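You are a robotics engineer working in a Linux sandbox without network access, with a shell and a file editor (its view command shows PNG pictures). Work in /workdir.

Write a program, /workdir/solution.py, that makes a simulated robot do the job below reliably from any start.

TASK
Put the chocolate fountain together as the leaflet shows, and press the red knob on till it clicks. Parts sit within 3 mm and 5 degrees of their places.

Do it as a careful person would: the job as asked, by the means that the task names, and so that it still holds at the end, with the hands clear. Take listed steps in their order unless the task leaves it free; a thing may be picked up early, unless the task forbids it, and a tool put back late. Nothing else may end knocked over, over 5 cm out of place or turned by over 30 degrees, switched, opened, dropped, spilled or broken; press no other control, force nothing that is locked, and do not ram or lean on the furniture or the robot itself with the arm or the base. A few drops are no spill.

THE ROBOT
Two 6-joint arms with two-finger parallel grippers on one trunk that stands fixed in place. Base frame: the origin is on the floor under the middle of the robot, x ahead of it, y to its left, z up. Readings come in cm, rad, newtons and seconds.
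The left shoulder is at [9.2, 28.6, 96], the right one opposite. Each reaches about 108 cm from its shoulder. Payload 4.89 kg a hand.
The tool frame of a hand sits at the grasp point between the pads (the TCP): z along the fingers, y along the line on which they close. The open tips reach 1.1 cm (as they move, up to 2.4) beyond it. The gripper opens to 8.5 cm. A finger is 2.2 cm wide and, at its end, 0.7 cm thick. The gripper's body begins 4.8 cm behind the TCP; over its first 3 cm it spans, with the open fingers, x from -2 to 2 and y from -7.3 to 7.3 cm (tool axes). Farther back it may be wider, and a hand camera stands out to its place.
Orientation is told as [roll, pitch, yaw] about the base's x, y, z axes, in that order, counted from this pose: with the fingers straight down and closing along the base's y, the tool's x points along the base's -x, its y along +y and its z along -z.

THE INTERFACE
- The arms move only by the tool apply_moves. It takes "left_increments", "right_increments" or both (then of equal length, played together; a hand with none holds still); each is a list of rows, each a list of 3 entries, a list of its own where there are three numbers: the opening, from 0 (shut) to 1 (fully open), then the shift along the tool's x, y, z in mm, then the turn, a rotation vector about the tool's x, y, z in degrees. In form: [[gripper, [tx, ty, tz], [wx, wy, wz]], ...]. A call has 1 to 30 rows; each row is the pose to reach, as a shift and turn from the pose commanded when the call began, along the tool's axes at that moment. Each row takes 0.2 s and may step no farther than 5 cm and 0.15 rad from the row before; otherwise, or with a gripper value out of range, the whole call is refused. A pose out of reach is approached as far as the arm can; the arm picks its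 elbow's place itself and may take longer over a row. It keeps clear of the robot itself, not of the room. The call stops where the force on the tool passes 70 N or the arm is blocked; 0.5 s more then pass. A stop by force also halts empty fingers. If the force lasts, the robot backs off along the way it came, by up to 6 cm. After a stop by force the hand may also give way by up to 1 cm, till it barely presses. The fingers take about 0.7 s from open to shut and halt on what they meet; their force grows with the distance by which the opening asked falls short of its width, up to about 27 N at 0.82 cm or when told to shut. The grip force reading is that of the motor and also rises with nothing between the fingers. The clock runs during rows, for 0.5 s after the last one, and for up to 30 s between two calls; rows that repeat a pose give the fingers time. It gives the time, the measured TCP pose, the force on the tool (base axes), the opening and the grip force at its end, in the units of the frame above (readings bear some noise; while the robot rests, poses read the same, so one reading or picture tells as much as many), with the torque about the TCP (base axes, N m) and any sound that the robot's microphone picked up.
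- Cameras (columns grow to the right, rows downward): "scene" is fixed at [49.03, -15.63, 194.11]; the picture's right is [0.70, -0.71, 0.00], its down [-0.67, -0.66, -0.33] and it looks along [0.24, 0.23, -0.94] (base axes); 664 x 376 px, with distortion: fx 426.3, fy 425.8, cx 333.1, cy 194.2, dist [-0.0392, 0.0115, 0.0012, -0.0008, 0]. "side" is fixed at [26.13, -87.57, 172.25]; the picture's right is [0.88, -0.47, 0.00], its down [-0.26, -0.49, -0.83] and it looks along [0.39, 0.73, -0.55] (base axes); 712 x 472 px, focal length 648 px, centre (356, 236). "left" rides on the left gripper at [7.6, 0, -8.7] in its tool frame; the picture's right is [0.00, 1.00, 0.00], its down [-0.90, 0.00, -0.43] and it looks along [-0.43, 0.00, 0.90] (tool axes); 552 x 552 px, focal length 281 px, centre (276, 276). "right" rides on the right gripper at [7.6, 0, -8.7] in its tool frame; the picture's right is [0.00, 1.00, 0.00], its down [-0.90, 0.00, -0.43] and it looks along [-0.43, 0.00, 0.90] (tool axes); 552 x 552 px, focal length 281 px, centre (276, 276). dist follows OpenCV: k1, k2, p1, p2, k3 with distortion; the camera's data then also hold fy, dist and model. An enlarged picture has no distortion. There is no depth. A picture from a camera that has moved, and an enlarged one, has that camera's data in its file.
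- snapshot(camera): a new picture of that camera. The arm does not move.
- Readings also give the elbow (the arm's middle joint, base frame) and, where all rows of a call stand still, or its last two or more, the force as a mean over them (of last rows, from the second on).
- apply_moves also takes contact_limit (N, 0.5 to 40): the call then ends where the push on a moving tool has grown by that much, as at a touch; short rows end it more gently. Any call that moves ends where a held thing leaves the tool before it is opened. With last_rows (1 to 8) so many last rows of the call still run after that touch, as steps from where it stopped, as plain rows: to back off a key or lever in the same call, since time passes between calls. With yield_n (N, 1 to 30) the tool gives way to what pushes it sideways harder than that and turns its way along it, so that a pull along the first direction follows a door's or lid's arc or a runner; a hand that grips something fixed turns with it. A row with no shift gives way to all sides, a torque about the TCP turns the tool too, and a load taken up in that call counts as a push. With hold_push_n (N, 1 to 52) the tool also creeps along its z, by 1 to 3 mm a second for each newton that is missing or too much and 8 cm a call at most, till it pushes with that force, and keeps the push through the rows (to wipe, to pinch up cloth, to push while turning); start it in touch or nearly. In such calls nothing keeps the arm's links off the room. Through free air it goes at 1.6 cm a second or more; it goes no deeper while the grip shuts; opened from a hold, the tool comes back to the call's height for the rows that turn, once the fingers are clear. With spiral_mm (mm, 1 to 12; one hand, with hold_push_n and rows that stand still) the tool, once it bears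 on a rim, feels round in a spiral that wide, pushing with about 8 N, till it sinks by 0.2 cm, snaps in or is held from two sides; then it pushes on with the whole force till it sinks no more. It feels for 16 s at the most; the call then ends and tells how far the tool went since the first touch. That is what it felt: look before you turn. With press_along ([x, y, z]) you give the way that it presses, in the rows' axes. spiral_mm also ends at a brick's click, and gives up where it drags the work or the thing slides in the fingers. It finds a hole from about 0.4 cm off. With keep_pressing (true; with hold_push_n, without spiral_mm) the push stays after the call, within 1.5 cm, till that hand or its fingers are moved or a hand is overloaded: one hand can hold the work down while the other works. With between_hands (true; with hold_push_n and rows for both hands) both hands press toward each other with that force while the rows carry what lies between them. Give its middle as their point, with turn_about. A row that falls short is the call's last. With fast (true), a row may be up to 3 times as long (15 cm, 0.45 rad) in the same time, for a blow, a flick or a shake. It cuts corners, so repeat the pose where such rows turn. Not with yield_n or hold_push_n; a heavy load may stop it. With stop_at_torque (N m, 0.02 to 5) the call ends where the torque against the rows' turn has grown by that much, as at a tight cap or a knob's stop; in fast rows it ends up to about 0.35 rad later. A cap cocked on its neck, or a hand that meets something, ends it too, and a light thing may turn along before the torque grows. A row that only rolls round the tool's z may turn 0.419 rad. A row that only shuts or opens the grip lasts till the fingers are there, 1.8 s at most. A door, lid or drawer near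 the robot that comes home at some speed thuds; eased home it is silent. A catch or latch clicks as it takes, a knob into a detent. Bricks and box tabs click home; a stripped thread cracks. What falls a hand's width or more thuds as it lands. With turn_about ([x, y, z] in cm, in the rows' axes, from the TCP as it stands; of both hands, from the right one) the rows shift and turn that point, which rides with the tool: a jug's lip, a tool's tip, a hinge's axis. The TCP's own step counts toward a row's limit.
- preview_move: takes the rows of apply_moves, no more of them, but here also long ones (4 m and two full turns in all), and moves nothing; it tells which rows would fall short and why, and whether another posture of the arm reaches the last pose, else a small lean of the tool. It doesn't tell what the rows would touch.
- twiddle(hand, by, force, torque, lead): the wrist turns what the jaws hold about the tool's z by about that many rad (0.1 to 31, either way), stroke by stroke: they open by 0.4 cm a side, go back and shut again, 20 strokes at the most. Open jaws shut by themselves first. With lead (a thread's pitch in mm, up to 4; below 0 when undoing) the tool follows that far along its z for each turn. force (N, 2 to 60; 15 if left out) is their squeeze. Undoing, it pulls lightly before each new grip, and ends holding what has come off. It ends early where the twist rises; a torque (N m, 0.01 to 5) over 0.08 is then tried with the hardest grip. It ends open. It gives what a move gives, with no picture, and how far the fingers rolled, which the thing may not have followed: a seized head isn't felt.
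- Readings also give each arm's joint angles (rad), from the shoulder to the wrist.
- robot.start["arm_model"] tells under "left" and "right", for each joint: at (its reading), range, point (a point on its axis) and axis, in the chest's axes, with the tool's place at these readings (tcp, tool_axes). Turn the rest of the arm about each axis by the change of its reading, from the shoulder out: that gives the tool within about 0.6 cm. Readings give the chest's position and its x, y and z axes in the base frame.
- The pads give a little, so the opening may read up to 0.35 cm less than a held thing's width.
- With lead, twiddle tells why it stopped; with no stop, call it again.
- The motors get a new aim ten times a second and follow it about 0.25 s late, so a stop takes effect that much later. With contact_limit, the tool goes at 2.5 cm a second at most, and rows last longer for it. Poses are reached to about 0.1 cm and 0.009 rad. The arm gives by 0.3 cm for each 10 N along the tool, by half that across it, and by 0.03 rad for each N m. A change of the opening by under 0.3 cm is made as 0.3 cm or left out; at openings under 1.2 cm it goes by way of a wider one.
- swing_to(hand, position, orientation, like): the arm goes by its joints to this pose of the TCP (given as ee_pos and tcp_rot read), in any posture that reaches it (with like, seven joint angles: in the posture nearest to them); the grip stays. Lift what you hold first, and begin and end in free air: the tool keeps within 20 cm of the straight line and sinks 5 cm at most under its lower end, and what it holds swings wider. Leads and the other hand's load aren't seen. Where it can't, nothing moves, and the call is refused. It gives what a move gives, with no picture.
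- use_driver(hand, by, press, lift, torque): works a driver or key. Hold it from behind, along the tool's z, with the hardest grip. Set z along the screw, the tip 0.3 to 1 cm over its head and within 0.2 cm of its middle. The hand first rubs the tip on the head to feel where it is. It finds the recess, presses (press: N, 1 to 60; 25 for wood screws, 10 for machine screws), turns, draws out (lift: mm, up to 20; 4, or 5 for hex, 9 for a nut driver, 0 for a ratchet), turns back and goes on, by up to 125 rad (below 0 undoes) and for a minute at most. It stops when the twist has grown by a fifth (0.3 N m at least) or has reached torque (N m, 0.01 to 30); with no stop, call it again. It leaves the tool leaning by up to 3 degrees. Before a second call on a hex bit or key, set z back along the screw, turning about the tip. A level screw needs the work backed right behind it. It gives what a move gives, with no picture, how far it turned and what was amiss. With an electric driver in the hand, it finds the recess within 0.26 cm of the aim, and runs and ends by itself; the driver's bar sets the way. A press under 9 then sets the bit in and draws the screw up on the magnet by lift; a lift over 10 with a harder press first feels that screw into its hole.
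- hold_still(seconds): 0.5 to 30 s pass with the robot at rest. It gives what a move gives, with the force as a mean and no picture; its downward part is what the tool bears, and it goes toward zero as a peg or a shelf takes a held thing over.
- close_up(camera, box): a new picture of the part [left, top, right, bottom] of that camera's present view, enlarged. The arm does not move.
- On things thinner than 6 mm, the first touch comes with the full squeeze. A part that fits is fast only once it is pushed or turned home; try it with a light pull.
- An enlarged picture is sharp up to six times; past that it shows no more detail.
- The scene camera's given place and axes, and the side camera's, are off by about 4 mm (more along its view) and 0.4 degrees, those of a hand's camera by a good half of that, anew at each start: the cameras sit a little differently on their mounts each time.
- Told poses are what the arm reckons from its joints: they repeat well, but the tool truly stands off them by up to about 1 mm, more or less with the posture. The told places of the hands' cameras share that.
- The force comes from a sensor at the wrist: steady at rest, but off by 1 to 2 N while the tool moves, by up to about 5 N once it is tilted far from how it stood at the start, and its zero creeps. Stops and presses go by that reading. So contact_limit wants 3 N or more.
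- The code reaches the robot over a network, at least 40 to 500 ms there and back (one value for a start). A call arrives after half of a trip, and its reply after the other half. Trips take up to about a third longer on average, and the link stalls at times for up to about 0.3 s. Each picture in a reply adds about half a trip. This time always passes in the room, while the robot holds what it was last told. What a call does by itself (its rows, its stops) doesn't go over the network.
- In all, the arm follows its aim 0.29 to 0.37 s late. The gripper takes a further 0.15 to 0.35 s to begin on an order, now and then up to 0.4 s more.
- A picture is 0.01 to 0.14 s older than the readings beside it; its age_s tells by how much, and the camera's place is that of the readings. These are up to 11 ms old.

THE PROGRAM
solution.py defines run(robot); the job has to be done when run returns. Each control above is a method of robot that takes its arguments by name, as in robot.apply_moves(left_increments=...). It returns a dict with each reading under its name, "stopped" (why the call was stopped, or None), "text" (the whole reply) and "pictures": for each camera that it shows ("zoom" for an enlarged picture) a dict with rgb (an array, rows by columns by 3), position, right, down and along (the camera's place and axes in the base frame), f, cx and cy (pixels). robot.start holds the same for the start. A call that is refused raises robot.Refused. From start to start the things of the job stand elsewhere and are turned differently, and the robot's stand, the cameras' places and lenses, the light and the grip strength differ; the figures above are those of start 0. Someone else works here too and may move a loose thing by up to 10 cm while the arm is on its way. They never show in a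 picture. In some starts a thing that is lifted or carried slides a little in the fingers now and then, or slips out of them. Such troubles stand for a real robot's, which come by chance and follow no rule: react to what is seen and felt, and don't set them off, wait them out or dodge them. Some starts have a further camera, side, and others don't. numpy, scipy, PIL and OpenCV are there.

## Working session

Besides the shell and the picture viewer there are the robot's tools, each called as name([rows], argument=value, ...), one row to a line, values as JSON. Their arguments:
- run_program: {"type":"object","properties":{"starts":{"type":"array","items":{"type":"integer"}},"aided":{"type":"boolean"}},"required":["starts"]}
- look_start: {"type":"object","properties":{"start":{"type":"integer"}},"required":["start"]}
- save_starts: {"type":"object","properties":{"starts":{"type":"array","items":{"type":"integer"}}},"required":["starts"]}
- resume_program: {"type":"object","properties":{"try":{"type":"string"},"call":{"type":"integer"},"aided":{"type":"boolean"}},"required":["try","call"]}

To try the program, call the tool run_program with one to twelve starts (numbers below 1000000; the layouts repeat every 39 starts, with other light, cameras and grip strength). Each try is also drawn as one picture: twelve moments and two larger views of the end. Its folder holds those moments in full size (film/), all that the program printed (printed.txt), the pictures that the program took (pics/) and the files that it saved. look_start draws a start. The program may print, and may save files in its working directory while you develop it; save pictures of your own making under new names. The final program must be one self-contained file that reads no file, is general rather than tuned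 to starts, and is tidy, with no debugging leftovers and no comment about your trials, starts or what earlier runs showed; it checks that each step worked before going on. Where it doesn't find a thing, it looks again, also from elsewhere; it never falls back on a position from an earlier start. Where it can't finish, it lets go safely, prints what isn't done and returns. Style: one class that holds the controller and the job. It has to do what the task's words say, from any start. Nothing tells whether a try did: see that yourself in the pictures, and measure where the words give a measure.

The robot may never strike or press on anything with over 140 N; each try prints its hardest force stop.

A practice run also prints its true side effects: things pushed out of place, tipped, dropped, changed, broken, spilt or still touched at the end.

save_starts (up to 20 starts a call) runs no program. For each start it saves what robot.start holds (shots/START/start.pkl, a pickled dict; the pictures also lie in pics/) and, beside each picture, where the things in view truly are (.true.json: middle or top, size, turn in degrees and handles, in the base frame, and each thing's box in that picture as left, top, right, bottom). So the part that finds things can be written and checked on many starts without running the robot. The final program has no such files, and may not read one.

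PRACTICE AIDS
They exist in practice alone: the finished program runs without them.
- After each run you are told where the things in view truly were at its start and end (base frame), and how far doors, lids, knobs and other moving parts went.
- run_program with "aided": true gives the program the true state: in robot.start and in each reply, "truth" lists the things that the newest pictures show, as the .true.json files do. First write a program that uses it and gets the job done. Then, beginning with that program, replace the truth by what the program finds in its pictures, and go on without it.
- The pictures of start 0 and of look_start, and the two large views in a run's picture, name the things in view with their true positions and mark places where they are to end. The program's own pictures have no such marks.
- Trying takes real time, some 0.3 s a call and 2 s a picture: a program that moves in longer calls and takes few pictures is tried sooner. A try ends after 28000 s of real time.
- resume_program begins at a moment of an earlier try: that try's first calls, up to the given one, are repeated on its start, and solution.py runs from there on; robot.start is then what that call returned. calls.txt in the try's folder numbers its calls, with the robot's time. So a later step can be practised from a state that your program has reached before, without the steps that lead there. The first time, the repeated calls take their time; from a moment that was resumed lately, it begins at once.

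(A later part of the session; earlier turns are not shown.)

```bash
cd /workdir; cat src/d_arm.py src/e_class.py
```

```text
# ---------------------------------------------------------------- arms and paths

def arm_geometry(start, hand):
    """Link lengths and joint ranges of an arm; the left one is treated as the right one's mirror image."""
    model = start["arm_model"][hand]
    point, axis = np.array(model["point"]), np.array(model["axis"])
    across = unit(axis[1])
    upper, fore = (np.linalg.norm(np.cross(point[b] - point[a], across)) for a, b in ((1, 3), (3, 4)))
    limits = np.array(model["range"])[[0, 1, 3, 4, 5, 6]] + (0.08, -0.08)
    limits[2:5] = (0.3, 2.6), (0.4, 4.1), (0.3, 2.45)
    mirror = np.array([1, -1 if hand == "left" else 1, 1])
    return dict(mirror=mirror, root=(point[0] + start["chest position"]) * mirror, upper=upper, fore=fore,
                offset=abs((point[5] - point[0]) @ across), wrist=abs((point[6] - point[5]) @ axis[5]),
                hand=(model["tcp"] - point[5]) @ model["tool_axes"][2], limits=limits)


def joints_for(arm, pose):
    """Joint angles, elbow up, that put the tool at a pose; None if that isn't comfortably in reach."""
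    axes = pose[1] * arm["mirror"][:, None] * arm["mirror"]
    centre = pose[0] * arm["mirror"] - arm["hand"] * axes[:, 2] - arm["root"]
    pan = np.arctan2(centre[1], centre[0]) - np.arcsin(min(arm["offset"] / np.hypot(centre[0], centre[1]), 1))
    ahead, across = np.array([np.cos(pan), np.sin(pan), 0]), np.array([-np.sin(pan), np.cos(pan), 0])
    link = unit(np.cross(axes[:, 2], across))
    out, high = (centre - arm["wrist"] * link) @ ahead, centre[2] - arm["wrist"] * link[2]
    cosine = (out ** 2 + high ** 2 - arm["upper"] ** 2 - arm["fore"] ** 2) / (2 * arm["upper"] * arm["fore"])
    elbow = np.arccos(np.clip(cosine, -1, 1))
    lift = np.arctan2(out, high) - np.arctan2(arm["fore"] * np.sin(elbow), arm["upper"] + arm["fore"] * cosine)
    joints = np.array([pan, lift, elbow, (lift + elbow + np.pi / 2 - np.arctan2(link @ ahead, link[2])) % (2 * np.pi),
                       np.arccos(np.clip(axes[:, 2] @ across, -1, 1)),
                       np.arctan2(axes[:, 1] @ link, -axes[:, 0] @ link)])
    return joints if np.all((joints > arm["limits"][:, 0]) & (joints < arm["limits"][:, 1])) else None


def arm_at(arm, joints):
    """The tool's pose at these joint angles, and spheres that cover the forearm and wrist."""
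    pan, lift, elbow, pitch, bend, roll = joints
    ahead, across = np.array([np.cos(pan), np.sin(pan), 0]), np.array([-np.sin(pan), np.cos(pan), 0])
    upper, fore, link = (np.sin(a) * ahead + np.cos(a) * UP
                         for a in (lift, lift + elbow, lift + elbow + np.pi / 2 - pitch))
    end = arm["root"] + arm["upper"] * upper + arm["fore"] * fore
    wrist = end + arm["offset"] * across
    z = np.cos(bend) * across + np.sin(bend) * np.cross(across, link)
    x = -np.cos(roll) * link - np.sin(roll) * np.cross(z, link)
    centres = ([end - fore * back for back in (0, 6, 12, 20, 28)] + [end + across * k for k in (-2, 5, 9)]
               + [wrist + link * k for k in (-2, 2, 6)])
    axes = np.stack([x, np.cross(z, x), z], 1) * arm["mirror"][:, None] * arm["mirror"]
    return (((wrist + arm["wrist"] * link + arm["hand"] * z) * arm["mirror"], axes),
            np.column_stack([np.array(centres) * arm["mirror"], np.full(len(centres), 4.9)]))


def subdivided(start, path, step, angle):
    """A path with poses put in between, so that none is farther than a step and an angle from the one before."""
    poses = []
    for a, b in zip([start] + path, path):
        change = turn_vector(b[1] @ a[1].T)
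        count = int(max(np.linalg.norm(b[0] - a[0]) / step, np.linalg.norm(change) / angle)) + 1
        poses += [(a[0] + share * (b[0] - a[0]), turn(share * change) @ a[1])
                  for share in np.arange(1, count + 1) / count]
    return poses


def sample_leg(pose_at, step):
    """Poses along a curve, eased at both ends, at most step cm and a proportionate turn apart."""
    probes = [pose_at(share) for share in np.linspace(0, 1, 9)]
    pace = max(max(np.linalg.norm(b[0] - a[0]) / step, np.linalg.norm(turn_vector(b[1] @ a[1].T)) / (0.03 * step))
               for a, b in zip(probes, probes[1:]))
    speeds = np.concatenate([[0.35, 0.7], np.ones(max(int(np.ceil(8 * pace - 1.9)), 0)), [0.6, 0.25]])
    return [pose_at(share) for share in np.cumsum(speeds) / speeds.sum()]


def straight_leg(start, goal, step=4.0, laps=0):
    """A straight line on which the tool turns about the vertical and changes its tilt evenly."""
    first, last = (np.arctan2(-pose[1][0, 1], pose[1][1, 1]) for pose in (start, goal))
    sweep = (last - first + np.pi) % (2 * np.pi) - np.pi + 2 * np.pi * laps
    tilted = turn(-first * UP) @ start[1]
    change = turn_vector(turn(-last * UP) @ goal[1] @ tilted.T)
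    return sample_leg(lambda share: (start[0] + share * (goal[0] - start[0]),
                                     turn((first + share * sweep) * UP) @ turn(share * change) @ tilted), step)


def joint_leg(arm, start, goal):
    """The path on which every joint turns evenly; None if an end is out of reach."""
    first, last = joints_for(arm, start), joints_for(arm, goal)
    if first is None or last is None:
        return None
    return sample_leg(lambda share: arm_at(arm, first + share * (last - first))[0], 4.0)


@functools.lru_cache(maxsize=None)
def part_spheres(name):
    """Small spheres on a part's outer surface, in its own frame."""
    shape = SHAPES[name]
    corners = np.array([corner for corner in shape["outline"] if corner[0] > 0.3 * shape["radius"]])
    if "flight" in shape:
        corners = np.vstack([corners, [(shape["radius"], z) for z in np.arange(0.6, 12.5, 1.5)]])
    points = ring(corners[:, :1], corners[:, 1:], np.arange(16) * np.pi / 8).reshape(-1, 3)
    return np.column_stack([points, np.full(len(points), 0.1)])


def placed(pose, spheres):
    return np.column_stack([to_world(pose, spheres[:, :3]), spheres[:, 3]])


def grip_pose(name, pose, yaw, tilt, shallow=0.0):
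    """The tool's pose with the pads round the part's grip band; yaw and tilt count from the part's axis."""
    step, angle = STEPS[name], np.radians(tilt)
    height = max(step["band"], step["floor"] + PAD * (abs(np.cos(angle)) + abs(np.sin(angle))))
    axes = swing(UP, pose[1][:, 2]) @ tool_axes(yaw, tilt)
    return to_world(pose, height * UP) - axes[:, 2] * (tip_reach(step["width"]) - PAD + shallow), axes


def backed_off(pose, distance):
    """A tool pose drawn back, half along the fingers and half upward."""
    return shifted(pose, distance * unit(UP - pose[1][:, 2]))


def carrying(grip, foot, yaw):
    """The tool's pose that has a gripped part upright with its foot at a point, the tool turned to a yaw (degrees)."""
    axes = swing(grip[1][:, 2], UP)
    axes = turn((np.radians(yaw) - np.arctan2(-axes[0, 1], axes[1, 1])) * UP) @ axes
    return foot - axes @ grip[0], axes


class Setback(Exception):
    """A step didn't work and has to be tried afresh."""


class FountainBuilder:
    """Drives both arms through the leaflet's steps."""

    def __init__(self, robot):
        self.robot = robot
        self.reading = {}
        self.tool = {}
        self.fitted = ["base"]
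        self.clicked = False
        self.note(robot.start)
        self.arms = {hand: arm_geometry(robot.start, hand) for hand in HANDS}
        self.lenses = {camera: make_view(picture) for camera, picture in robot.start["pictures"].items()}
        self.mount = {hand: chain(inverse(self.tool[hand]), self.lenses[hand]["pose"]) for hand in HANDS}
        self.calibrated = set()
        self.opening = {hand: FULL_OPENING for hand in HANDS}
        self.held = {}
        self.board = None
        self.poses = {}
        self.doubts = {name: 0 for name in PARTS}
        self.taken_with = FINGERS_DOWN
        self.setbacks = 0
        self.dice = np.random.default_rng(0)

    # ------------------------------------------------------------ moving

    def note(self, reply):
        """Keep the newest readings."""
        self.reading.update(reply)
        if "crown cup" in self.fitted and any(word in str(reply.get("heard")) for word in ("snap", "click")):
            self.clicked = True
        for hand in HANDS:
            if hand + "_ee_pos" in reply:
                self.tool[hand] = (np.array(reply[hand + "_ee_pos"], float),
                                   Rotation.from_euler("xyz", reply[hand + "_tcp_rot"]).as_matrix() @ FINGERS_DOWN)
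        return reply

    def gap(self, hand):
        return self.reading[hand + "_finger_gap"]

    def push(self, hand):
        """The upward force on the tool."""
        return self.reading[hand + "_wrist_force"][2]

    def load(self, hand):
        """The pose of the part in the hand."""
        return chain(self.tool[hand], self.held[hand][1])

    def lost(self, hand):
        """Whether the fingers have shut farther than the part in them would let them."""
        return self.gap(hand) < 0.6 * STEPS[self.held[hand][0]]["width"]

    def follow(self, hand, path, **options):
        """Move the tool through the poses of a path; returns why it was stopped, or None."""
        path = subdivided(self.tool[hand], path, 4.6, 0.14)
        for first in range(0, len(path), 30):
            here = self.tool[hand]
            rows = [[self.opening[hand] / FULL_OPENING, (10 * to_local(here, position)).tolist(),
                     np.degrees(turn_vector(here[1].T @ axes)).tolist()] for position, axes in path[first:first + 30]]
            reply = self.note(self.robot.apply_moves(**{hand + "_increments": rows}, **options))
            if hand in self.held and ("left the tool" in str(reply["stopped"]) or self.lost(hand)):
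                raise Setback("the %s slipped out of the fingers" % self.held[hand][0])
            if reply["stopped"]:
                return reply["stopped"]
        return None

    def set_opening(self, hand, opening):
        self.opening[hand] = float(np.clip(opening, 0, FULL_OPENING))
        self.follow(hand, [self.tool[hand]] * 2)

    def glide(self, hand, goal, step=2.0):
        """Go straight to a nearby pose."""
        stop = self.follow(hand, straight_leg(self.tool[hand], goal, step))
        if stop:
            raise Setback("the %s hand was stopped: %s" % (hand, stop))

    def creep(self, hand, goal, step, limit):
        """Feel the way straight to a nearby pose in steps of a given length; returns whether it met something."""
        return bool(self.follow(hand, subdivided(self.tool[hand], [goal], step, 0.05), contact_limit=limit))

    def settle(self, hand, goal, tolerance, point=np.zeros(3)):
        """Correct the tool's pose till a point that rides with it is within tolerance of its goal.

        The arm ignores very small moves, so each correction is made as a short hop.
        """
        for _ in range(3):
            error = to_world(goal, point) - to_world(self.tool[hand], point)
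            if (np.linalg.norm(error * (1, 1, 0.3)) < tolerance
                    and np.linalg.norm(turn_vector(goal[1] @ self.tool[hand][1].T)) < 0.012):
                return
            self.follow(hand, [shifted(goal, rise * UP) for rise in (0.6, 0.6, 0.3, 0)])

    # ------------------------------------------------------------ finding a way

    def room(self, spheres, skip=()):
        """Least distances from spheres to the worktop, and to the parts and what stands behind the board."""
        centres, radii = spheres[:, :3], spheres[:, 3]
        if self.board is None:
            return np.full(2, np.min(centres[:, 2] - radii) - BOARD_HEIGHT - 18)
        local = to_local(self.board, centres)
        beyond = np.column_stack([np.abs(local[:, :2]) - np.array(BOARD_SIZE) / 2, local[:, 2]])
        board = np.linalg.norm(np.maximum(beyond, 0), axis=1) + np.minimum(beyond.max(1), 0)
        behind = BOARD_SIZE[0] / 2 + 1 - local[:, 0]
        backdrop = np.maximum.reduce([behind, 0.89 * behind + 0.45 * (local[:, 2] - 3), local[:, 2] - 26.5])
        nearest = min(np.min(backdrop - radii), 6)
        for name, pose in self.poses.items():
            near = np.linalg.norm(centres - middle(name, pose), axis=1) - radii < SHAPES[name]["span"] + nearest
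            if name not in skip and near.any():
                distance = table_distance(SHAPES[name]["hull"], to_local(pose, centres[near]))
                nearest = min(nearest, np.min(distance - radii[near]))
        return np.array([np.min(np.minimum(board, local[:, 2] + BOARD_THICKNESS) - radii), nearest])

    def clearances(self, hand, pose, opening=None, skip=(), loaded=True):
        """Room (see room) around the arm, the hand and its load at a tool pose; minus infinity if out of reach."""
        joints = joints_for(self.arms[hand], pose)
        if joints is None:
            return np.full(2, -np.inf)
        opening = max(self.gap(hand), self.opening[hand]) if opening is None else opening
        spheres = [arm_at(self.arms[hand], joints)[1] + (0, 0, 0, 0.5), placed(pose, hand_spheres(round(opening, 1)))]
        if loaded and hand in self.held:
            name, grip = self.held[hand]
            spheres.append(placed(chain(pose, grip), part_spheres(name)))
        spheres = np.vstack(spheres)
        to_other_arm = np.min(spheres[:, 1] * -self.arms[hand]["mirror"][1] - spheres[:, 3]) + 42
        return np.minimum(self.room(spheres, skip), to_other_arm)

    def clearance(self, hand, pose):
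        return self.clearances(hand, pose).min()

    def passable(self, hand, path, margin, start):
        """Whether the arm can follow a path from start without a jump of its joints and with room around it."""
        joints = [joints_for(self.arms[hand], pose) for pose in path]
        if any(angles is None for angles in joints):
            return False
        first = joints_for(self.arms[hand], start)
        if np.abs(np.diff(joints if first is None else [first] + joints, axis=0)).max() > 0.6:
            return False
        halfway = [((a[0] + b[0]) / 2, turn(turn_vector(b[1] @ a[1].T) / 2) @ a[1]) for a, b in zip([start] + path, path)]
        return all(self.clearance(hand, pose) >= margin for pose in path + halfway)

    def link(self, hand, start, goal, margin):
        """A free path in one leg, or None."""
        for laps in (0, 1, -1, None):
            path = joint_leg(self.arms[hand], start, goal) if laps is None else straight_leg(start, goal, laps=laps)
            if path and self.passable(hand, path, margin, start):
                return path
        return None

    def raised(self, hand, pose, height, away):
        """A pose at least a height over the board, farther from the fountain, and drawn in as the arm needs."""
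        arm = self.arms[hand]
        offset = UP * max(BOARD_HEIGHT + height - pose[0][2], 0.1)
        if "base" in self.poses:
            offset = offset + away * unit((pose[0] - self.poses["base"][0]) * (1, 1, 0))
        inward = unit((arm["root"] * arm["mirror"] - pose[0]) * (1, 1, 0))
        options = [shifted(pose, offset + pull * inward) for pull in (0, 4, 8, 12, 18, 25)]
        return next((option for option in options if joints_for(arm, option) is not None), options[0])

    def route(self, hand, goal):
        """A free path to a pose: direct, else over the top, else by way of a place in front of the shoulder."""
        start = self.tool[hand]
        ends = [max(self.clearance(hand, pose), -0.5) - 0.2 for pose in (start, goal)]
        near = np.linalg.norm(goal[0] - start[0]) < 12
        for margin in (2.0, 1.0, 0.4):
            path = self.link(hand, start, goal, min(margin, *ends) if near else 2.0)
            if path:
                return path
            for detour, away, height in itertools.product((0, 1), (0, 7), (16, 22, 28, 34, 40, 46)):
                over = [self.raised(hand, pose, height, away) for pose in (start, goal)]
                stops = [start, over[0]] + [self.rest_pose(hand, 20)] * detour + [over[1], goal]
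                margins = [min(margin, ends[0])] + [max(margin, 1.5)] * (1 + detour) + [min(margin, ends[1])]
                if min(self.clearance(hand, pose) for pose in over) < margins[1]:
                    continue
                path = []
                for a, b, least in zip(stops, stops[1:], margins):
                    leg = self.link(hand, a, b, least)
                    if leg is None:
                        break
                    path += leg + [b]
                else:
                    return path
        return None

    def travel(self, hand, goal):
        """Go to a pose through free air."""
        path = self.route(hand, goal)
        if path is None:
            raise Setback("no free way for the %s hand" % hand)
        stop = self.follow(hand, path + [goal])
        if stop:
            raise Setback("the %s hand was stopped on its way: %s" % (hand, stop))
        if np.linalg.norm(goal[0] - self.tool[hand][0]) > 0.5:
            self.glide(hand, goal)

    def rest_pose(self, hand, sideways=56):
        return np.array([38, -sideways * self.arms[hand]["mirror"][1], BOARD_HEIGHT + 36]), tool_axes(0, 0)

    def park(self, hand):
        if np.linalg.norm(self.tool[hand][0] - self.rest_pose(hand)[0]) > 2:
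            self.travel(hand, self.rest_pose(hand))

    def viewpoint(self, hand, point, distance, yaw, tilt):
        """The tool's pose from which its camera looks straight at a point."""
        axes = tool_axes(yaw, tilt)
        position, camera = self.mount[hand]
        return point - axes @ (position + distance * camera[:, 2]), axes

    def go_and_face(self, hand, point, yaw, tilt, distance, aside=0):
        """Take the camera as near as may be to a viewpoint; returns whether a free one was found."""
        options = []
        for more_yaw, more_tilt, back in itertools.product((0, 15, -15, 30, -30), (0, -12, 12, -24), (0, 4, 9)):
            pose = self.viewpoint(hand, point, distance + back, yaw + more_yaw, tilt + more_tilt)
            options.append((abs(more_yaw) + 2 * abs(more_tilt) + 4 * back, shifted(pose, aside * pose[1][:, 1])))
        free = (pose for _, pose in sorted(options, key=lambda option: option[0]) if self.clearance(hand, pose) > 3.5)
        pose = next((pose for pose in itertools.islice(free, 4) if self.route(hand, pose)), None)
        if pose is not None:
            self.travel(hand, pose)
        return pose is not None

    # ------------------------------------------------------------ looking

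    def lens(self, camera):
        return dict(self.lenses[camera], pose=chain(self.tool[camera], self.mount[camera])) \
            if camera in HANDS else self.lenses[camera]

    def look(self, camera, point, radius, skip=()):
        """An enlarged view of a ball round a point, knowing what may be in the way."""
        lens = self.lens(camera)
        size = np.array(lens["rgb"].shape[1::-1])
        offset = to_local(lens["pose"], point)
        half = max(lens["f"] * radius * np.linalg.norm(offset) / max(offset[2], 1) ** 2, size.min() / 12)
        half = np.minimum(half * size / size.min(), size / 2)
        pixel = np.clip(project(lens, point), half, size - half)
        box = [int(round(value)) for value in (*(pixel - half), *(pixel + half))]
        view = make_view(self.robot.close_up(camera=camera, box=box)["pictures"]["zoom"])
        view["pose"] = lens["pose"]
        view["spheres"] = np.vstack([placed(self.tool[hand], hand_spheres(round(self.gap(hand), 1))) for hand in HANDS])
        view["others"] = self.known_parts(skip)
        return view

    def known_parts(self, skip):
        carried = [(name, self.load(hand)) for hand, (name, _) in self.held.items()]
        return [(name, pose) for name, pose in list(self.poses.items()) + carried if name not in skip]

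    def look_at(self, camera, name, pose, reach):
        return self.look(camera, middle(name, pose), SHAPES[name]["span"] + reach, [name, "peg"])
```

```bash
cd /workdir; sed -n 1,250p src/f_job.py
```

```text
    def tour(self, centre):
        """Take the empty hands in turn to where they overlook the worktop; yields the hand and what it faces."""
        empty = [hand for hand in HANDS if hand not in self.held]
        for hand in empty:
            side = -self.arms[hand]["mirror"][1]
            self.opening[hand] = FULL_OPENING
            for along in (32, 11) + (-11, -32) * (len(empty) == 1):
                point = centre + np.array([-3, side * along, 0])
                if self.go_and_face(hand, point, 0, 0, 46):
                    yield hand, point
            self.park(hand)

    def survey(self):
        """Find the board, the fountain and the loose parts: with the fixed camera, else with those of the hands."""
        for hand in HANDS:
            self.park(hand)
        ahead = np.array([70, 0, BOARD_HEIGHT])
        if self.board is None:
            self.board = (find_board([self.look("scene", ahead, 200)])
                          or find_board([self.look(hand, point, 40) for hand, point in self.tour(ahead)]))
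        if self.board is None:
            raise Setback("the board isn't to be seen")
        standing = self.fitted if len(self.fitted) > 1 else []
        loose = [name for name in PARTS if name not in standing + [name for name, _ in self.held.values()]]
        views = [self.look("scene", to_world(self.board, np.array([-2, y, 0])), 23, loose) for y in (-28, 0, 28)]
        if standing:
            self.follow_fountain(views)
        self.poses = {name: pose for name, pose in self.poses.items() if name not in loose}
        likely = share_out({name: find_part(name, views, self.board, True) for name in loose})
        for name, (score, pose) in likely.items():
            if score > SHAPES[name]["sure"] and not self.doubts[name]:
                self.poses[name] = pose
        wanted = [name for name in loose
                  if name not in self.poses and (not self.seek(name, "scene", views) or self.doubts[name] > 2)]
        for hand, point in self.tour(self.board[0]) if wanted else ():
            views = [self.look(hand, point, 24)]
            wanted = [name for name in wanted if not self.seek(name, hand, views)]
            if not wanted:
                break

    def seek(self, name, camera, views):
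        """Enlarge the places where a part may rest in any way; returns whether it is at one of them."""
        for view in views:
            view["others"] = self.known_parts([name, "peg"])
        options = [option for upright in (True, False)[:1 + (name != "base")]
                   for option in find_part(name, views, self.board, upright)]
        spots, best = [], (None, 0.0)
        for _, pose in sorted(options, key=lambda option: -option[0]):
            spot = middle(name, pose)
            if len(spots) < 4 and best[1] < SHAPES[name]["usual"] and all(np.linalg.norm(spot - other) > 2.5 for other in spots):
                spots.append(spot)
                found = self.any_way(name, pose, self.look_at(camera, name, pose, 2), 1.5)
                best = max(best, found, key=lambda item: item[1])
        if best[1] > SHAPES[name]["least"]:
            self.poses[name] = best[0]
        return best[1] > SHAPES[name]["least"]

    def follow_fountain(self, views):
        """Find the basin on the fountain, in case that has been moved."""
        pose = self.poses["basin"]
        view = min(views, key=lambda view: np.abs(project(view, pose[0]) / view["rgb"].shape[1::-1] - 0.5).max())
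        view["others"] = [(name, self.poses[name]) for name in self.fitted if name != "basin"]
        score, found = match_far("basin", pose, view, 12, 0.15)
        if score > 0.15 and np.linalg.norm(found[0] - pose[0]) > 1.2:
            self.shift_fountain(found[0] - pose[0])
        for view in views:
            view["others"] = [(name, self.poses[name]) for name in self.fitted]

    def shift_fountain(self, offset):
        for name in self.fitted:
            self.poses[name] = shifted(self.poses[name], offset)

    def calibrate(self, hand):
        """Learn how the hand's camera truly sits, from five views of one wide part."""
        side = -self.arms[hand]["mirror"][1]
        name = max((name for name in ("basin", "large tier", "medium tier", "base") if name in self.poses),
                   key=lambda name: (name not in self.fitted, -self.doubts[name], lean(self.poses[name]) < 3,
                                     side * self.poses[name][0][1] + SHAPES[name]["radius"]))
        self.opening[hand] = FULL_OPENING
        surveyed = pose = self.poses[name]
        sightings = []
        for yaw, tilt, aside in ((0, -5, -5), (-70, -10, 5), (0, -27, 5), (70, 10, -5), (110, 45, 5)):
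            if self.go_and_face(hand, middle(name, pose), side * yaw, tilt, 22, aside):
                view = self.look_at(hand, name, pose, 3)
                found, matched = locate(name, [pose], view, 3, 1, 0.1)
                if matched < 0.65 and (not sightings or lean(pose) > 3):
                    found, matched = self.any_way(name, pose, view, 3)
                if matched > 0.65:
                    sightings.append((view, found))
                    pose = found
                elif not sightings:
                    break
        if len(sightings) < 3:
            self.doubts[name] += 1
            raise Setback("the %s isn't where it was" % name)
        error, pose, spread = solve_mount(name, sightings)
        if spread > 0.15:
            raise Setback("the views of the %s don't agree" % name)
        offset = (pose[0] - surveyed[0]) * (1, 1, 0)
        if not self.calibrated and np.linalg.norm(offset) < 1.8:
            self.board = shifted(self.board, offset)
            self.lenses["scene"]["pose"] = shifted(self.lenses["scene"]["pose"], offset)
            self.poses = {other: shifted(place, offset) for other, place in self.poses.items()}
        if name not in self.fitted:
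            self.poses[name] = pose
        self.mount[hand] = chain(self.mount[hand], error)
        self.calibrated.add(hand)

    def any_way(self, name, pose, view, reach):
        """Fit a part that rests near a pose, in whatever way it stands or lies."""
        trials = [trial for upright in (True, False) for trial in ways_to_rest(name, middle(name, pose), self.board, upright)]
        return locate(name, [pose] + trials, view, reach, 0.25, 0.12)

    def examine(self, hand, name, reach):
        """Look closely at a loose part; returns whether it rests as it was thought to."""
        pose = self.poses[name]
        view = self.look_at(hand, name, pose, reach)
        found, matched = locate(name, spun(name, pose) if reach > 1 else [pose], view, reach, 0.25,
                                0.04 if lean(pose) < 3 else 0.1)
        if matched < SHAPES[name]["usual"] and reach > 1:
            found, matched = clearly_better((found, matched), self.any_way(name, pose, view, reach))
        if matched < SHAPES[name]["least"]:
            self.doubts[name] += 1
            raise Setback("the %s isn't where it was" % name)
        self.poses[name] = found
        return alike(name, found, pose, 1.2)

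    def check_grip(self, hand):
        """See how the part sits in the fingers; returns whether that is as it was, without a slide or a swing."""
        name, pose = self.held[hand][0], self.load(hand)
        view = self.look_at(hand, name, pose, 0.7)
        found, matched = locate(name, [pose], view, 0.5, 0.5, 0.05)
        if matched < SHAPES[name]["usual"]:
            pads = to_world(self.tool[hand], (tip_reach(self.gap(hand)) - PAD) * UP)
            swings = [turn(angle * self.tool[hand][1][:, 1]) for angle in np.radians(np.arange(-42, 43, 3.5))]
            trials = [(pads + axes @ (pose[0] - pads), axes @ pose[1]) for axes in swings]
            found, matched = clearly_better((found, matched), locate(name, trials, view, 1.2, 1.2, 0.06))
        if matched < SHAPES[name]["least"]:
            raise Setback("the %s isn't in the fingers as it should be" % name)
        self.held[hand] = (name, chain(inverse(self.tool[hand]), found))
        return alike(name, found, pose, 0.8)

    def check_fountain(self, hand, name):
        """See where the fountain's axis is and move its model there; returns whether that is about where it was."""
        sight = STEPS[name]["sight"]
        pose = (self.poses[sight][0], np.eye(3))
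        found, matched = locate(sight, [pose], self.look_at(hand, sight, pose, 2), 2, 0.3, 0.003)
        if matched < SHAPES[sight]["least"]:
            self.doubts[sight] += 1
            raise Setback("the fountain isn't where it was")
        self.shift_fountain(found[0] - pose[0])
        return np.linalg.norm(found[0] - pose[0]) < 1.0

    def check_pin(self, hand):
        """The auger has some play in the tower: aim at its own head."""
        name, pose = "auger's head", (self.on_axis(HEAD_HEIGHT), np.eye(3))
        view = self.look(hand, middle(name, pose), 2, ["auger"])
        found, matched = locate(name, [pose], view, 0.3, 0.15, 0.003)
        tip = to_world(found, SHAPES[name]["height"] * UP)
        offset = onto_level(view, project(view, tip), pose[0][2] + SHAPES[name]["height"]) - pose[0]
        if matched > SHAPES[name]["least"] and np.linalg.norm(offset[:2]) < 0.35:
            self.shift_fountain(offset * (1, 1, 0))

    def check_seated(self, hand, name):
        """Look for a part that was let go over the fountain, and count it as fitted if it is home."""
        home = (self.seat(name), np.eye(3))
        view = self.look_at(hand, name, home, 1.5)
        pose, matched = locate(name, spun(name, home), view, 0.5, 0.3, 0.02)
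        if matched < SHAPES[name]["least"]:
            view = self.look_at(hand, name, shifted(home, (STEPS[name]["clear"] - STEPS[name]["seat"]) / 2 * UP), 8)
            pose, matched = locate(name, ways_to_perch(name, self.poses["base"]), view, 1.5, 0.6, 0.1)
        if matched < SHAPES[name]["least"]:
            return False
        self.poses[name] = pose
        if alike(name, pose, home, 0.45) and (name != "knob" or self.clicked):
            self.poses[name] = home
            self.fitted.append(name)
        return True

    def inspect_fountain(self, name):
        """Look from several sides for a part on the fountain; returns whether it is there."""
        point = middle(name, (self.seat(name), np.eye(3)))
        for hand in sorted(self.calibrated, key=lambda hand: np.linalg.norm(self.tool[hand][0] - point)):
            self.park(other_hand(hand))
            for yaw in (0, 60, -60):
                if self.go_and_face(hand, point, yaw, -15, 24) and self.check_seated(hand, name):
                    return True
        return False

    # ------------------------------------------------------------ planning

    def on_axis(self, height):
        """A point on the fountain's axis."""
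        return self.poses["base"][0] + height * UP

    def seat(self, name):
        """Where the part's foot is when it is home."""
        return self.on_axis(STEPS[name]["seat"])

    def merit(self, hand, poses, opening, skip):
        """How good a row of tool poses is, by room and by the joints' distance from their limits."""
        room, ease, limits = 2.5, 0.5, self.arms[hand]["limits"]
        for pose in poses:
            floor, nearest = self.clearances(hand, pose, opening, skip, loaded=False)
            if floor < 0.1 or nearest < 0.2:
                return -np.inf
            joints = joints_for(self.arms[hand], pose)
            room, ease = min(room, nearest), min(ease, *(joints - limits[:, 0]), *(limits[:, 1] - joints))
        return room + 4 * ease

    def whim(self):
        """A little chance in the choice of a way, so that a step isn't tried the same way after a setback."""
        return self.dice.uniform(0, 0.4 * min(self.setbacks, 3))

    def ways_to_fit(self, hand, name, grip):
        """The yaws at which the hand can bring a part home in this grip: (merit, yaw), the best first."""
        step, ways = STEPS[name], []
        for yaw in range(-180, 180, 15):
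            poses = [carrying(grip, self.on_axis(height), yaw)
                     for height in np.linspace(step["seat"], step["clear"] + 2.5, 5)]
            merit = self.merit(hand, poses + [backed_off(poses[0], 6)], step["width"] + 1.2, [name])
            if merit > -np.inf:
                ways.append((merit - 0.1 * abs(joints_for(self.arms[hand], poses[0])[-1]) + self.whim(), yaw))
        return sorted(ways, reverse=True)

    def ways_to_grip(self, name):
        """The grips in which a part can be taken and brought home: (merit, hand, yaw, tilt, shallow), best first."""
        step, pose, ways = STEPS[name], self.poses[name], []
        opening = min(step["width"] + 2.0, FULL_OPENING)
        tilts = step["tilts"] if lean(pose) < 45 else SIDE_TILTS
        for hand, (rank, tilt) in itertools.product(HANDS, enumerate(tilts)):
            fits = self.ways_to_fit(hand, name, chain(inverse(grip_pose(name, pose, 0, tilt)), pose))
            for yaw in range(-180, 180, 15 if lean(pose) < 45 else 10) if fits else ():
                for shallow in (0.0, 0.25, 0.5, 0.75)[:1 if lean(pose) < 3 else 4]:
                    grasp = grip_pose(name, pose, yaw, tilt, shallow)
                    poses = [grasp, backed_off(grasp, 3), backed_off(grasp, 7), shifted(grasp, 3.5 * UP)]
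                    merit = min(self.merit(hand, poses, opening, [name]), self.merit(hand, poses[:1], step["width"], [name]))
                    if merit > -np.inf and self.clearances(hand, grasp, opening)[1] > -0.1:
                        merit += fits[0][0] - 0.3 * rank - 2 * shallow + 0.5 * (hand in self.calibrated)
                        ways.append((merit - 4 * abs(grasp[1][2, 1]) + self.whim(), hand, yaw, tilt, shallow))
                        break
        return sorted(ways, reverse=True)

    def lookout(self, hand, name, over):
        """A pose near the one over the seat, and turned like it, from which the camera sees the fountain best."""
        sight, best = STEPS[name]["sight"], (-np.inf, over)
        for x, y in itertools.product((0, -4, 4, -8, 8, -12, 12), repeat=2):
            pose = shifted(over, np.array([x, y, 0]))
            if self.clearance(hand, pose) > 1.8:
                view = dict(self.lenses[hand], pose=chain(pose, self.mount[hand]),
```

```bash
cd /workdir; sed -n 250,490p src/f_job.py; cat dev/w.py dev/sum.sh dev/lib.py dev/ds.py
```

```text
                view = dict(self.lenses[hand], pose=chain(pose, self.mount[hand]),
                            spheres=placed(pose, hand_spheres(round(self.gap(hand), 1))),
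                            others=[(part, self.poses[part]) for part in self.fitted if part != sight]
                            + [(name, chain(pose, self.held[hand][1]))])
                points, _, weights = edge_points(sight, self.poses[sight], view, 100)
                steepness = unit(view["pose"][0] - middle(sight, self.poses[sight]))[2]
                merit = weights[unobstructed(view, points)].sum() / weights.sum() + 0.4 * steepness
                best = max(best, (merit - 0.015 * np.hypot(x, y), pose), key=lambda item: item[0])
        return best[1]

    # ------------------------------------------------------------ taking and fitting

    def approach(self, name):
        """Bring an open hand near a part and see it from there; returns the hand and the grip to use."""
        for _ in range(5):
            for needed in (name, "base"):
                if needed not in self.poses:
                    raise Setback("the %s isn't to be seen" % needed)
            for _, hand, *grip in self.ways_to_grip(name)[:8]:
                self.park(other_hand(hand))
                self.opening[hand] = min(STEPS[name]["width"] + 2.0, FULL_OPENING)
                near = backed_off(grip_pose(name, self.poses[name], *grip), 7)
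                if self.route(hand, near):
                    break
            else:
                self.doubts[name] += 1
                raise Setback("there is no way to grip the %s" % name)
            if hand not in self.calibrated:
                self.calibrate(hand)
                continue
            self.travel(hand, near)
            if self.examine(hand, name, 2.5):
                return hand, grip
        raise Setback("the %s doesn't keep still" % name)

    def take(self, name):
        """Pick a part up; returns the hand that holds it."""
        hand, grip = self.approach(name)
        if self.creep(hand, grip_pose(name, self.poses[name], *grip), 0.5, 5):
            raise Setback("the hand met something at the %s" % name)
        self.examine(hand, name, 0.6)
        self.settle(hand, grip_pose(name, self.poses[name], *grip), 0.08)
        self.set_opening(hand, 0)
        if not -0.5 < self.gap(hand) - STEPS[name]["width"] < 0.3:
            raise Setback("the grip on the %s reads %.1f cm" % (name, self.gap(hand)))
        if name == "auger":
            self.poses.setdefault("peg", self.poses[name])
        self.held[hand] = (name, chain(inverse(self.tool[hand]), self.poses.pop(name)))
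        self.taken_with = self.tool[hand][1]
        self.draw_off(hand)
        return hand

    def draw_off(self, hand):
        """Lift the part in the hand off the board, or right off the fountain if it is threaded on that."""
        name, foot = self.held[hand][0], self.load(hand)[0]
        rise = max(self.board[0][2] + 3.5 - foot[2], 2)
        if self.over_fountain(name, self.load(hand)):
            rise = self.on_axis(STEPS[name]["clear"] + 2.5)[2] - foot[2]
        if rise > 0.5 and self.creep(hand, shifted(self.tool[hand], rise * UP), 0.5, 15):
            raise Setback("the %s doesn't come free" % name)

    def over_fountain(self, name, pose):
        return "base" in self.poses and np.linalg.norm((middle(name, pose) - self.seat(name))[:2]) < 5

    def aim(self, hand, yaw, height):
        """The tool's pose with the part in it upright on the fountain's axis."""
        return carrying(self.held[hand][1], self.on_axis(height), yaw)

    def above(self, hand, height):
        """How far the foot of the part in the hand is over a height on the fountain."""
        return (self.load(hand)[0] - self.on_axis(height))[2]

    def lower(self, hand, height, step, limit):
        """Let the part straight down till its foot is at a height; returns whether it met something."""
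        fall = self.above(hand, height)
        return fall > 0.05 and self.creep(hand, shifted(self.tool[hand], -fall * UP), step, limit)

    def line_up(self, hand, name):
        """Carry the part to over the fountain's axis; returns the tool's yaw there."""
        height = STEPS[name]["clear"] + 2.5
        for _ in range(4):
            for _, yaw in self.ways_to_fit(hand, name, self.held[hand][1])[:6]:
                lookout = self.lookout(hand, name, self.aim(hand, yaw, height))
                if self.route(hand, lookout):
                    break
            else:
                self.set_down(hand)
                raise Setback("the %s can't be fitted in that grip" % name)
            self.travel(hand, lookout)
            if all([self.check_grip(hand), self.check_fountain(hand, name)]):
                if name == "knob":
                    self.check_pin(hand)
                self.travel(hand, self.aim(hand, yaw, height))
                return yaw
        raise Setback("the %s and the fountain don't keep still" % name)

    def enter(self, hand, yaw, gate):
        """Line the part up just over a close fit and ease it in; if it catches, feel round for the way in."""
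        name = self.held[hand][0]
        inside = max(gate - 0.55, STEPS[name]["seat"] + 0.25)
        for spiral in (0, 3, 5):
            bore = to_world(self.held[hand][1], STEPS[name]["bore"] * UP)
            self.settle(hand, self.aim(hand, yaw, gate + 0.4), 0.035, bore)
            if not self.lower(hand, inside, 0.1, 5):
                return
            if spiral:
                self.follow(hand, [self.tool[hand]] * 3, hold_push_n=8, spiral_mm=spiral,
                            press_along=(self.tool[hand][1].T @ -UP).tolist())
                if self.above(hand, inside) < 0:
                    self.shift_fountain((self.load(hand)[0] - self.seat(name)) * (1, 1, 0))
                    return
            self.glide(hand, shifted(self.tool[hand], (0.2 - self.above(hand, gate + 0.4)) * UP), 0.5)
        raise Setback("the %s catches on an edge" % name)

    def fit(self, hand, name):
        """Bring the part in the hand home and let go of it."""
        step = STEPS[name]
        yaw = self.line_up(hand, name)
        for gate in step["gates"]:
            if self.creep(hand, self.aim(hand, yaw, gate + 0.45), 0.5, 5):
                raise Setback("the %s met something on its way down" % name)
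            if gate == step["gates"][0] and not self.check_grip(hand):
                raise Setback("the %s has shifted in the fingers" % name)
            self.enter(hand, yaw, gate)
        if not self.lower(hand, step["seat"] + 0.35, 0.3, 5):
            self.lower(hand, step["seat"] - 0.4, 0.08, 4)
        if name == "knob":
            self.press(hand)
        self.let_go(hand)
        if not self.check_seated(hand, name) or name not in self.fitted:
            raise Setback("the %s isn't seen in its place" % name)

    def press(self, hand):
        """Push down, a little harder each time, till the knob clicks; then take the push off again."""
        rest, sunk = self.push(hand), 0
        while not self.clicked and self.push(hand) < rest + 28 and sunk < 10:
            self.follow(hand, [shifted(self.tool[hand], -fall * UP) for fall in (0.1, 0.2, 0.2)])
            sunk += 1
        while self.push(hand) > rest + 1 and sunk > 0:
            self.follow(hand, [shifted(self.tool[hand], 0.2 * UP)] * 2)
            sunk -= 1
        if not self.clicked:
            raise Setback("the knob didn't click")

    def let_go(self, hand):
        """Open the fingers a little and draw the hand back."""
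        width = self.gap(hand)
        if hand in self.held:
            name = self.held[hand][0]
            self.poses[name], width = self.load(hand), STEPS[name]["width"]
            del self.held[hand]
        self.set_opening(hand, width + 1.2)
        self.glide(hand, backed_off(self.tool[hand], 6), 1.5)

    def set_down(self, hand):
        """Put the part in the hand on a free spot of the board, with the tool turned as it was when it took it."""
        name, grip = self.held[hand]
        hanging = chain((np.zeros(3), self.taken_with), grip)
        lowest = placed(hanging, part_spheres(name))[:, 2].min()
        offset = (3 - lowest) * UP - middle(name, hanging) * (1, 1, 0)
        spots = [to_world(self.board, np.array([x, y, 0])) for x in range(-9, 10, 3) for y in range(-33, 34, 3)]
        for spot in sorted(spots, key=lambda spot: np.linalg.norm(spot - self.rest_pose(hand, 25)[0])):
            over = (spot + offset, self.taken_with)
            if self.clearances(hand, shifted(over, -3 * UP))[1] > 3.5 and self.route(hand, over):
                self.travel(hand, over)
                self.creep(hand, shifted(over, -4 * UP), 0.15, 4)
                self.let_go(hand)
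                return
        raise Setback("there is no room to set the %s down" % name)

    # ------------------------------------------------------------ the job

    def get_clear(self):
        """After a setback, draw the hands away from what they are at."""
        self.note(self.robot.hold_still(seconds=1.5))
        for hand in HANDS:
            if hand not in self.held:
                if self.clearance(hand, self.tool[hand]) < 1.5:
                    self.let_go(hand)
            elif self.lost(hand) or self.clicked:
                self.doubts[self.held[hand][0]] += 1
                self.let_go(hand)
            else:
                self.draw_off(hand)

    def empty_hands(self):
        for hand in list(self.held):
            self.set_down(hand)

    def recover(self, name):
        """Get clear, and look afresh where the part and everything else is."""
        self.get_clear()
        if self.setbacks % 3 == 0:
            self.empty_hands()
        if not (name in self.poses and self.over_fountain(name, self.poses[name]) and self.inspect_fountain(name)):
            self.survey()

    def do_step(self, name):
        """Fit one part, with a fresh try after each setback; returns whether it is home."""
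        self.setbacks = 0
        while name not in self.fitted and self.setbacks < TRIES:
            try:
                if self.setbacks:
                    self.recover(name)
                elif name not in self.poses:
                    self.survey()
                if name not in self.fitted:
                    self.fit(next(iter(self.held), None) or self.take(name), name)
            except (Setback, self.robot.Refused) as trouble:
                self.setbacks += 1
                print("Setback with the %s: %s" % (name, trouble))
        return name in self.fitted

    def stand_down(self):
        """Leave nothing in the hands, and take them out of the way."""
        for action in [self.get_clear, self.empty_hands] + [functools.partial(self.park, hand) for hand in HANDS]:
            try:
                action()
            except (Setback, self.robot.Refused) as trouble:
                print("While standing down: %s" % trouble)

    def build(self):
        """Do the leaflet's steps in their order, and tell how far that went."""
        done = all(self.do_step(name) for name in STEPS)
        self.stand_down()
        if done:
            print("The fountain is assembled and its knob has clicked.")
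        else:
            print("Not done. Still to be fitted: %s." % ", ".join(name for name in STEPS if name not in self.fitted))


def run(robot):
    FountainBuilder(robot).build()

# ---- development wrapper
import pickle, os, sys, time, traceback, glob
np.set_printoptions(precision=2, suppress=True, linewidth=200)
NAMES={'fountain base':'base','chocolate basin':'basin','white auger':'auger','fountain tower':'tower','red auger knob':'knob'}
def overlay(view,items,label=''):
    im=view['rgb'][:,:,::-1].copy()
    for name,pose in items:
        P,T,w=edge_points(name,pose,view,420); k=unobstructed(view,P)
        if k.sum()<3: continue
        uv,N=picture_normals(view,P[k],T[k]); o,d=nearest_edges(view,uv,N,2.5)
        for u,oo,dd in zip(uv,o,d): cv2.circle(im,tuple(int(v) for v in np.round(u*8)),8,(0,255,0) if abs(oo)<1.2 and dd>.25 else (255,0,255),-1,cv2.LINE_AA,3)
    cv2.putText(im,label,(3,16),0,.55,(0,0,0),3); cv2.putText(im,label,(3,16),0,.55,(0,255,255),1)
    return im
import builtins
LOG=open('log.txt','w',buffering=1)
def print(*a,**k):
    builtins.print(*a,file=LOG)
class Spy:
    def __init__(s,robot):
        s.r=robot; s.n=0; s.truth={}; s.Refused=robot.Refused; s.start=robot.start; s.b=None; s.t=0; s.see(robot.start); s.states={}
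    def see(s,rep):
        for t in rep.get('truth') or []:
            if 'size' in t and t['name']!='lid':
                n=NAMES.get(t['name'],t['name']); o=s.truth.get(n); s.truth[n]=t
                if o and s.b and n not in [x[0] for x in s.b.held.values()] and (np.linalg.norm(np.subtract(o['centre'],t['centre']))>.45 or abs(o['tilt']-t['tilt'])>8):
                    print(f'** [{s.n}] truth moved',n,o['centre'],o['tilt'],'->',t['centre'],t['tilt'])
    def __getattr__(s,k):
        f=getattr(s.r,k)
        def g(*a,**kw):
            s.n+=1; rep=f(*a,**kw); s.see(rep); s.t=rep.get('time_s',s.t)
            if k=='apply_moves' or k=='hold_still':
                h='left' if 'left_increments' in kw else 'right'
                extra=[l for l in rep['text'].splitlines() if any(w in l.lower() for w in ('heard','spiral','sank','felt'))]
                if rep['stopped'] or extra or any(x in kw for x in ('contact_limit','hold_push_n')):
                    rows=kw.get(h+'_increments',[[0,[0,0,0]]])
                    print(f"   [{s.n}] {h} n{len(rows)} d{np.linalg.norm(rows[-1][1]):.1f} pos",np.array(rep[h+'_ee_pos']),'F',np.array(rep[h+'_wrist_force']),'gap',rep[h+'_finger_gap'],(rep['stopped'] or '')[:60],extra or '')
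            return rep
        return g
SPY=None; CNT=[0]
_fit=fit_pose; LAST=[]
def fit_pose(name,pose,view,slack,reach=0.2):
    out=_fit(name,pose,view,slack,reach); LAST[:]=[max(LAST+[(name,out,view)],key=lambda l:l[1][1]*min(l[1][2]/.3,1))]; return out
def tr(name,pose):
    t=SPY.truth.get(name)
    return '' if t is None else f"err {middle(name,pose)-t['centre']} ttilt {t['tilt']}"
def keep(tag):
    if not LAST: return ''
    name,(pose,m,s),view=max(LAST,key=lambda l:l[1][1]); LAST.clear(); CNT[0]+=1
    os.makedirs('ov',exist_ok=True)
    cv2.imwrite(f'ov/{CNT[0]:03d}.jpg',overlay(view,[(name,pose)],f'{CNT[0]} {tag} {name} {m:.2f}'))
    if os.path.exists('/workdir/dev/KEEP'): pickle.dump((name,pose,{k:v for k,v in view.items() if k not in('gx','gy','maps')}),open(f'ov/{CNT[0]:03d}.pkl','wb'))
    return f"#{CNT[0]} {name} m{m:.2f} s{s:.2f} foot {pose[0]} lean {lean(pose):.1f} {tr(name,pose)}"
def wrap(meth,after=None,before=None):
    if not hasattr(FountainBuilder,meth): return
    f=getattr(FountainBuilder,meth)
    def g(self,*a,**k):
        if before: before(self,*a,**k)
        try: out=f(self,*a,**k)
        except Setback as e:
            if not getattr(e,'told',0): print(f'!! [{SPY.n}] Setback in {meth}:',e,keep('fail')); e.told=1
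            raise
        if after: after(self,out,*a,**k)
        return out
    setattr(FountainBuilder,meth,g)
def snap(self,tag):
    st={k:v for k,v in self.__dict__.items() if k!='robot'}
    st['reading']={k:v for k,v in st['reading'].items() if k not in('pictures','truth')}
    st['lenses']={c:{**l,'gx':None,'gy':None,'maps':{},'rgb':np.zeros(l['rgb'].shape[:2]+(0,))} for c,l in st['lenses'].items()}
    pickle.dump((st,SPY.n),open(f'state_{SPY.n:03d}.pkl','wb'))
    print(f'== [{SPY.n}] t{SPY.t:.0f}',tag)
_loc=locate
def locate(name,trials,view,*a):
    LAST.clear(); o=_loc(name,trials,view,*a); who=sys._getframe(1).f_code.co_name
    who='seated' if who=='<genexpr>' else who
    print(f'  {who}({len(trials)})',keep(who)); return o
wrap('check_grip')
wrap('settle',lambda s,o,h,g,t,p=np.zeros(3):print(f'  settle {SPY.n-s._n}',to_world(g,p)-to_world(s.tool[h],p),1000*turn_vector(g[1]@s.tool[h][1].T)),lambda s,*a,**k:setattr(s,'_n',SPY.n))
wrap('survey',lambda s,o,*a,**k:print('  survey',s.board[0],' '.join(f"{n[:3]} {(middle(n,p)-SPY.truth[n]['centre']).round(1) if n in SPY.truth else p[0].round(1)}"+(f' L{lean(p):.0f}' if lean(p)>3 else '') for n,p in s.poses.items() if n not in s.fitted[1:] and n!='peg')))
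wrap('calibrate',lambda s,o,h:print('  mount',h,s.mount[h][0],s.mount[h][1][:,2]*10))
wrap('ways_to_grip',lambda s,o,*a,**k:print('  ways',len(o),[(round(float(w[0]),1),*w[1:]) for w in o[:2]]))
wrap('take',None,lambda s,n,*a,**k:snap(s,'take '+n))
wrap('fit',None,lambda s,h,n,*a,**k:snap(s,f'fit {n} {h}'))
for m in ('travel','follow','examine','enter','check_fountain','glide','line_up','approach','press','draw_off'): wrap(m)
wrap('set_down',None,lambda s,h:print('  set_down'))
wrap('recover',None,lambda s,*a,**k:snap(s,'recover'))
_sm=solve_mount
def solve_mount(*a):
    o=_sm(*a); print('  solve_mount spread %.3f'%o[2],o[1][0],tr(a[0],o[1])); return o
def run(robot):
    global SPY
    SPY=Spy(robot); t0=time.process_time()
    if robot.start['time_s']>0:
        st,n=pickle.load(open(open('/workdir/dev/RESUME').read().strip(),'rb'))
        b=FountainBuilder.__new__(FountainBuilder); b.__dict__.update(st); b.robot=SPY; SPY.n=n; b.note(robot.start)
    else: b=FountainBuilder(SPY)
    SPY.b=b
    try: (EXPERIMENT(b) if 'EXPERIMENT' in globals() else b.build())
    except Exception: traceback.print_exc(file=LOG); builtins.print('CRASH')
    import resource; print('end',len(b.fitted),b.clicked,SPY.n,'t',SPY.t,'cpu %.0f'%(time.process_time()-t0),'MB',resource.getrusage(0).ru_maxrss//1024)
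#!/bin/bash
# summary of the logs of a run number
for d in /workdir/runs/$1_start*; do echo "#### $(basename $d)"; grep -E '^(!!|\*\*|end|XX|Trace|[A-Za-z]*Error|.*Refused)' $d/log.txt | cut -c1-${2:-170}; done
import glob as _g
exec(''.join(open(f).read() for f in sorted(_g.glob('/workdir/src/*.py'))))
import pickle,json,sys,time,os
sys.path.insert(0,'/workdir/dev')
from mont import mont
np.set_printoptions(precision=3,suppress=True,linewidth=170)
NAMES={'fountain base':'base','chocolate basin':'basin','white auger':'auger','fountain tower':'tower','red auger knob':'knob','shaft':'base'}
def overlay(view,items,label=''):
    im=view['rgb'][:,:,::-1].copy()
    for name,pose in items:
        P,T,w=edge_points(name,pose,view,420); k=unobstructed(view,P)
        if k.sum()<3: continue
        uv,N=picture_normals(view,P[k],T[k]); o,d=nearest_edges(view,uv,N,2.5)
        for u,oo,dd in zip(uv,o,d): cv2.circle(im,tuple(int(v) for v in np.round(u*8)),8,(0,255,0) if abs(oo)<1.2 and dd>.25 else (255,0,255),-1,cv2.LINE_AA,3)
    cv2.putText(im,label,(3,16),0,.55,(0,0,0),3); cv2.putText(im,label,(3,16),0,.55,(0,255,255),1)
    return im
def load_state(f):
    st,n=pickle.load(open(f,'rb')); b=FountainBuilder.__new__(FountainBuilder); b.__dict__.update(st); b.robot=None; return b
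def yt(pose):
    yaw=np.arctan2(-pose[1][0,1],pose[1][1,1]); z=turn(-yaw*UP)@pose[1][:,2]
    return round(np.degrees(yaw)),round(np.degrees(np.arctan2(-z[0],-z[2])))
# data set of saved close views
import re,glob
def entries(pat='runs/01[35]_start*'):
    out=[]
    for d in sorted(glob.glob('/workdir/'+pat)):
        for l in open(d+'/log.txt'):
            m=re.match(r'\s+(\w+)\((\d+)\) #(\d+) ([a-z ]+) m([\d.]+) s([\d.]+) foot \[(.*?)\] lean ([\d.]+) err \[(.*?)\] ttilt (\d+)',l)
            if m and os.path.exists(f'{d}/ov/{int(m[3]):03d}.pkl'):
                out.append(dict(who=m[1],n=int(m[2]),f=f'{d}/ov/{int(m[3]):03d}.pkl',name=m[4],m=float(m[5]),s=float(m[6]),lean=float(m[8]),err=np.array(m[9].split(),float),tt=int(m[10])))
    return out
def load(e):
    name,pose,v=pickle.load(open(e['f'],'rb'))
    smooth=cv2.GaussianBlur(v['rgb'].astype(np.float32),(0,0),1.0)
    v['gx'],v['gy']=cv2.Sobel(smooth,-1,1,0)/8,cv2.Sobel(smooth,-1,0,1)/8; v['maps']={}
    return name,pose,v
```

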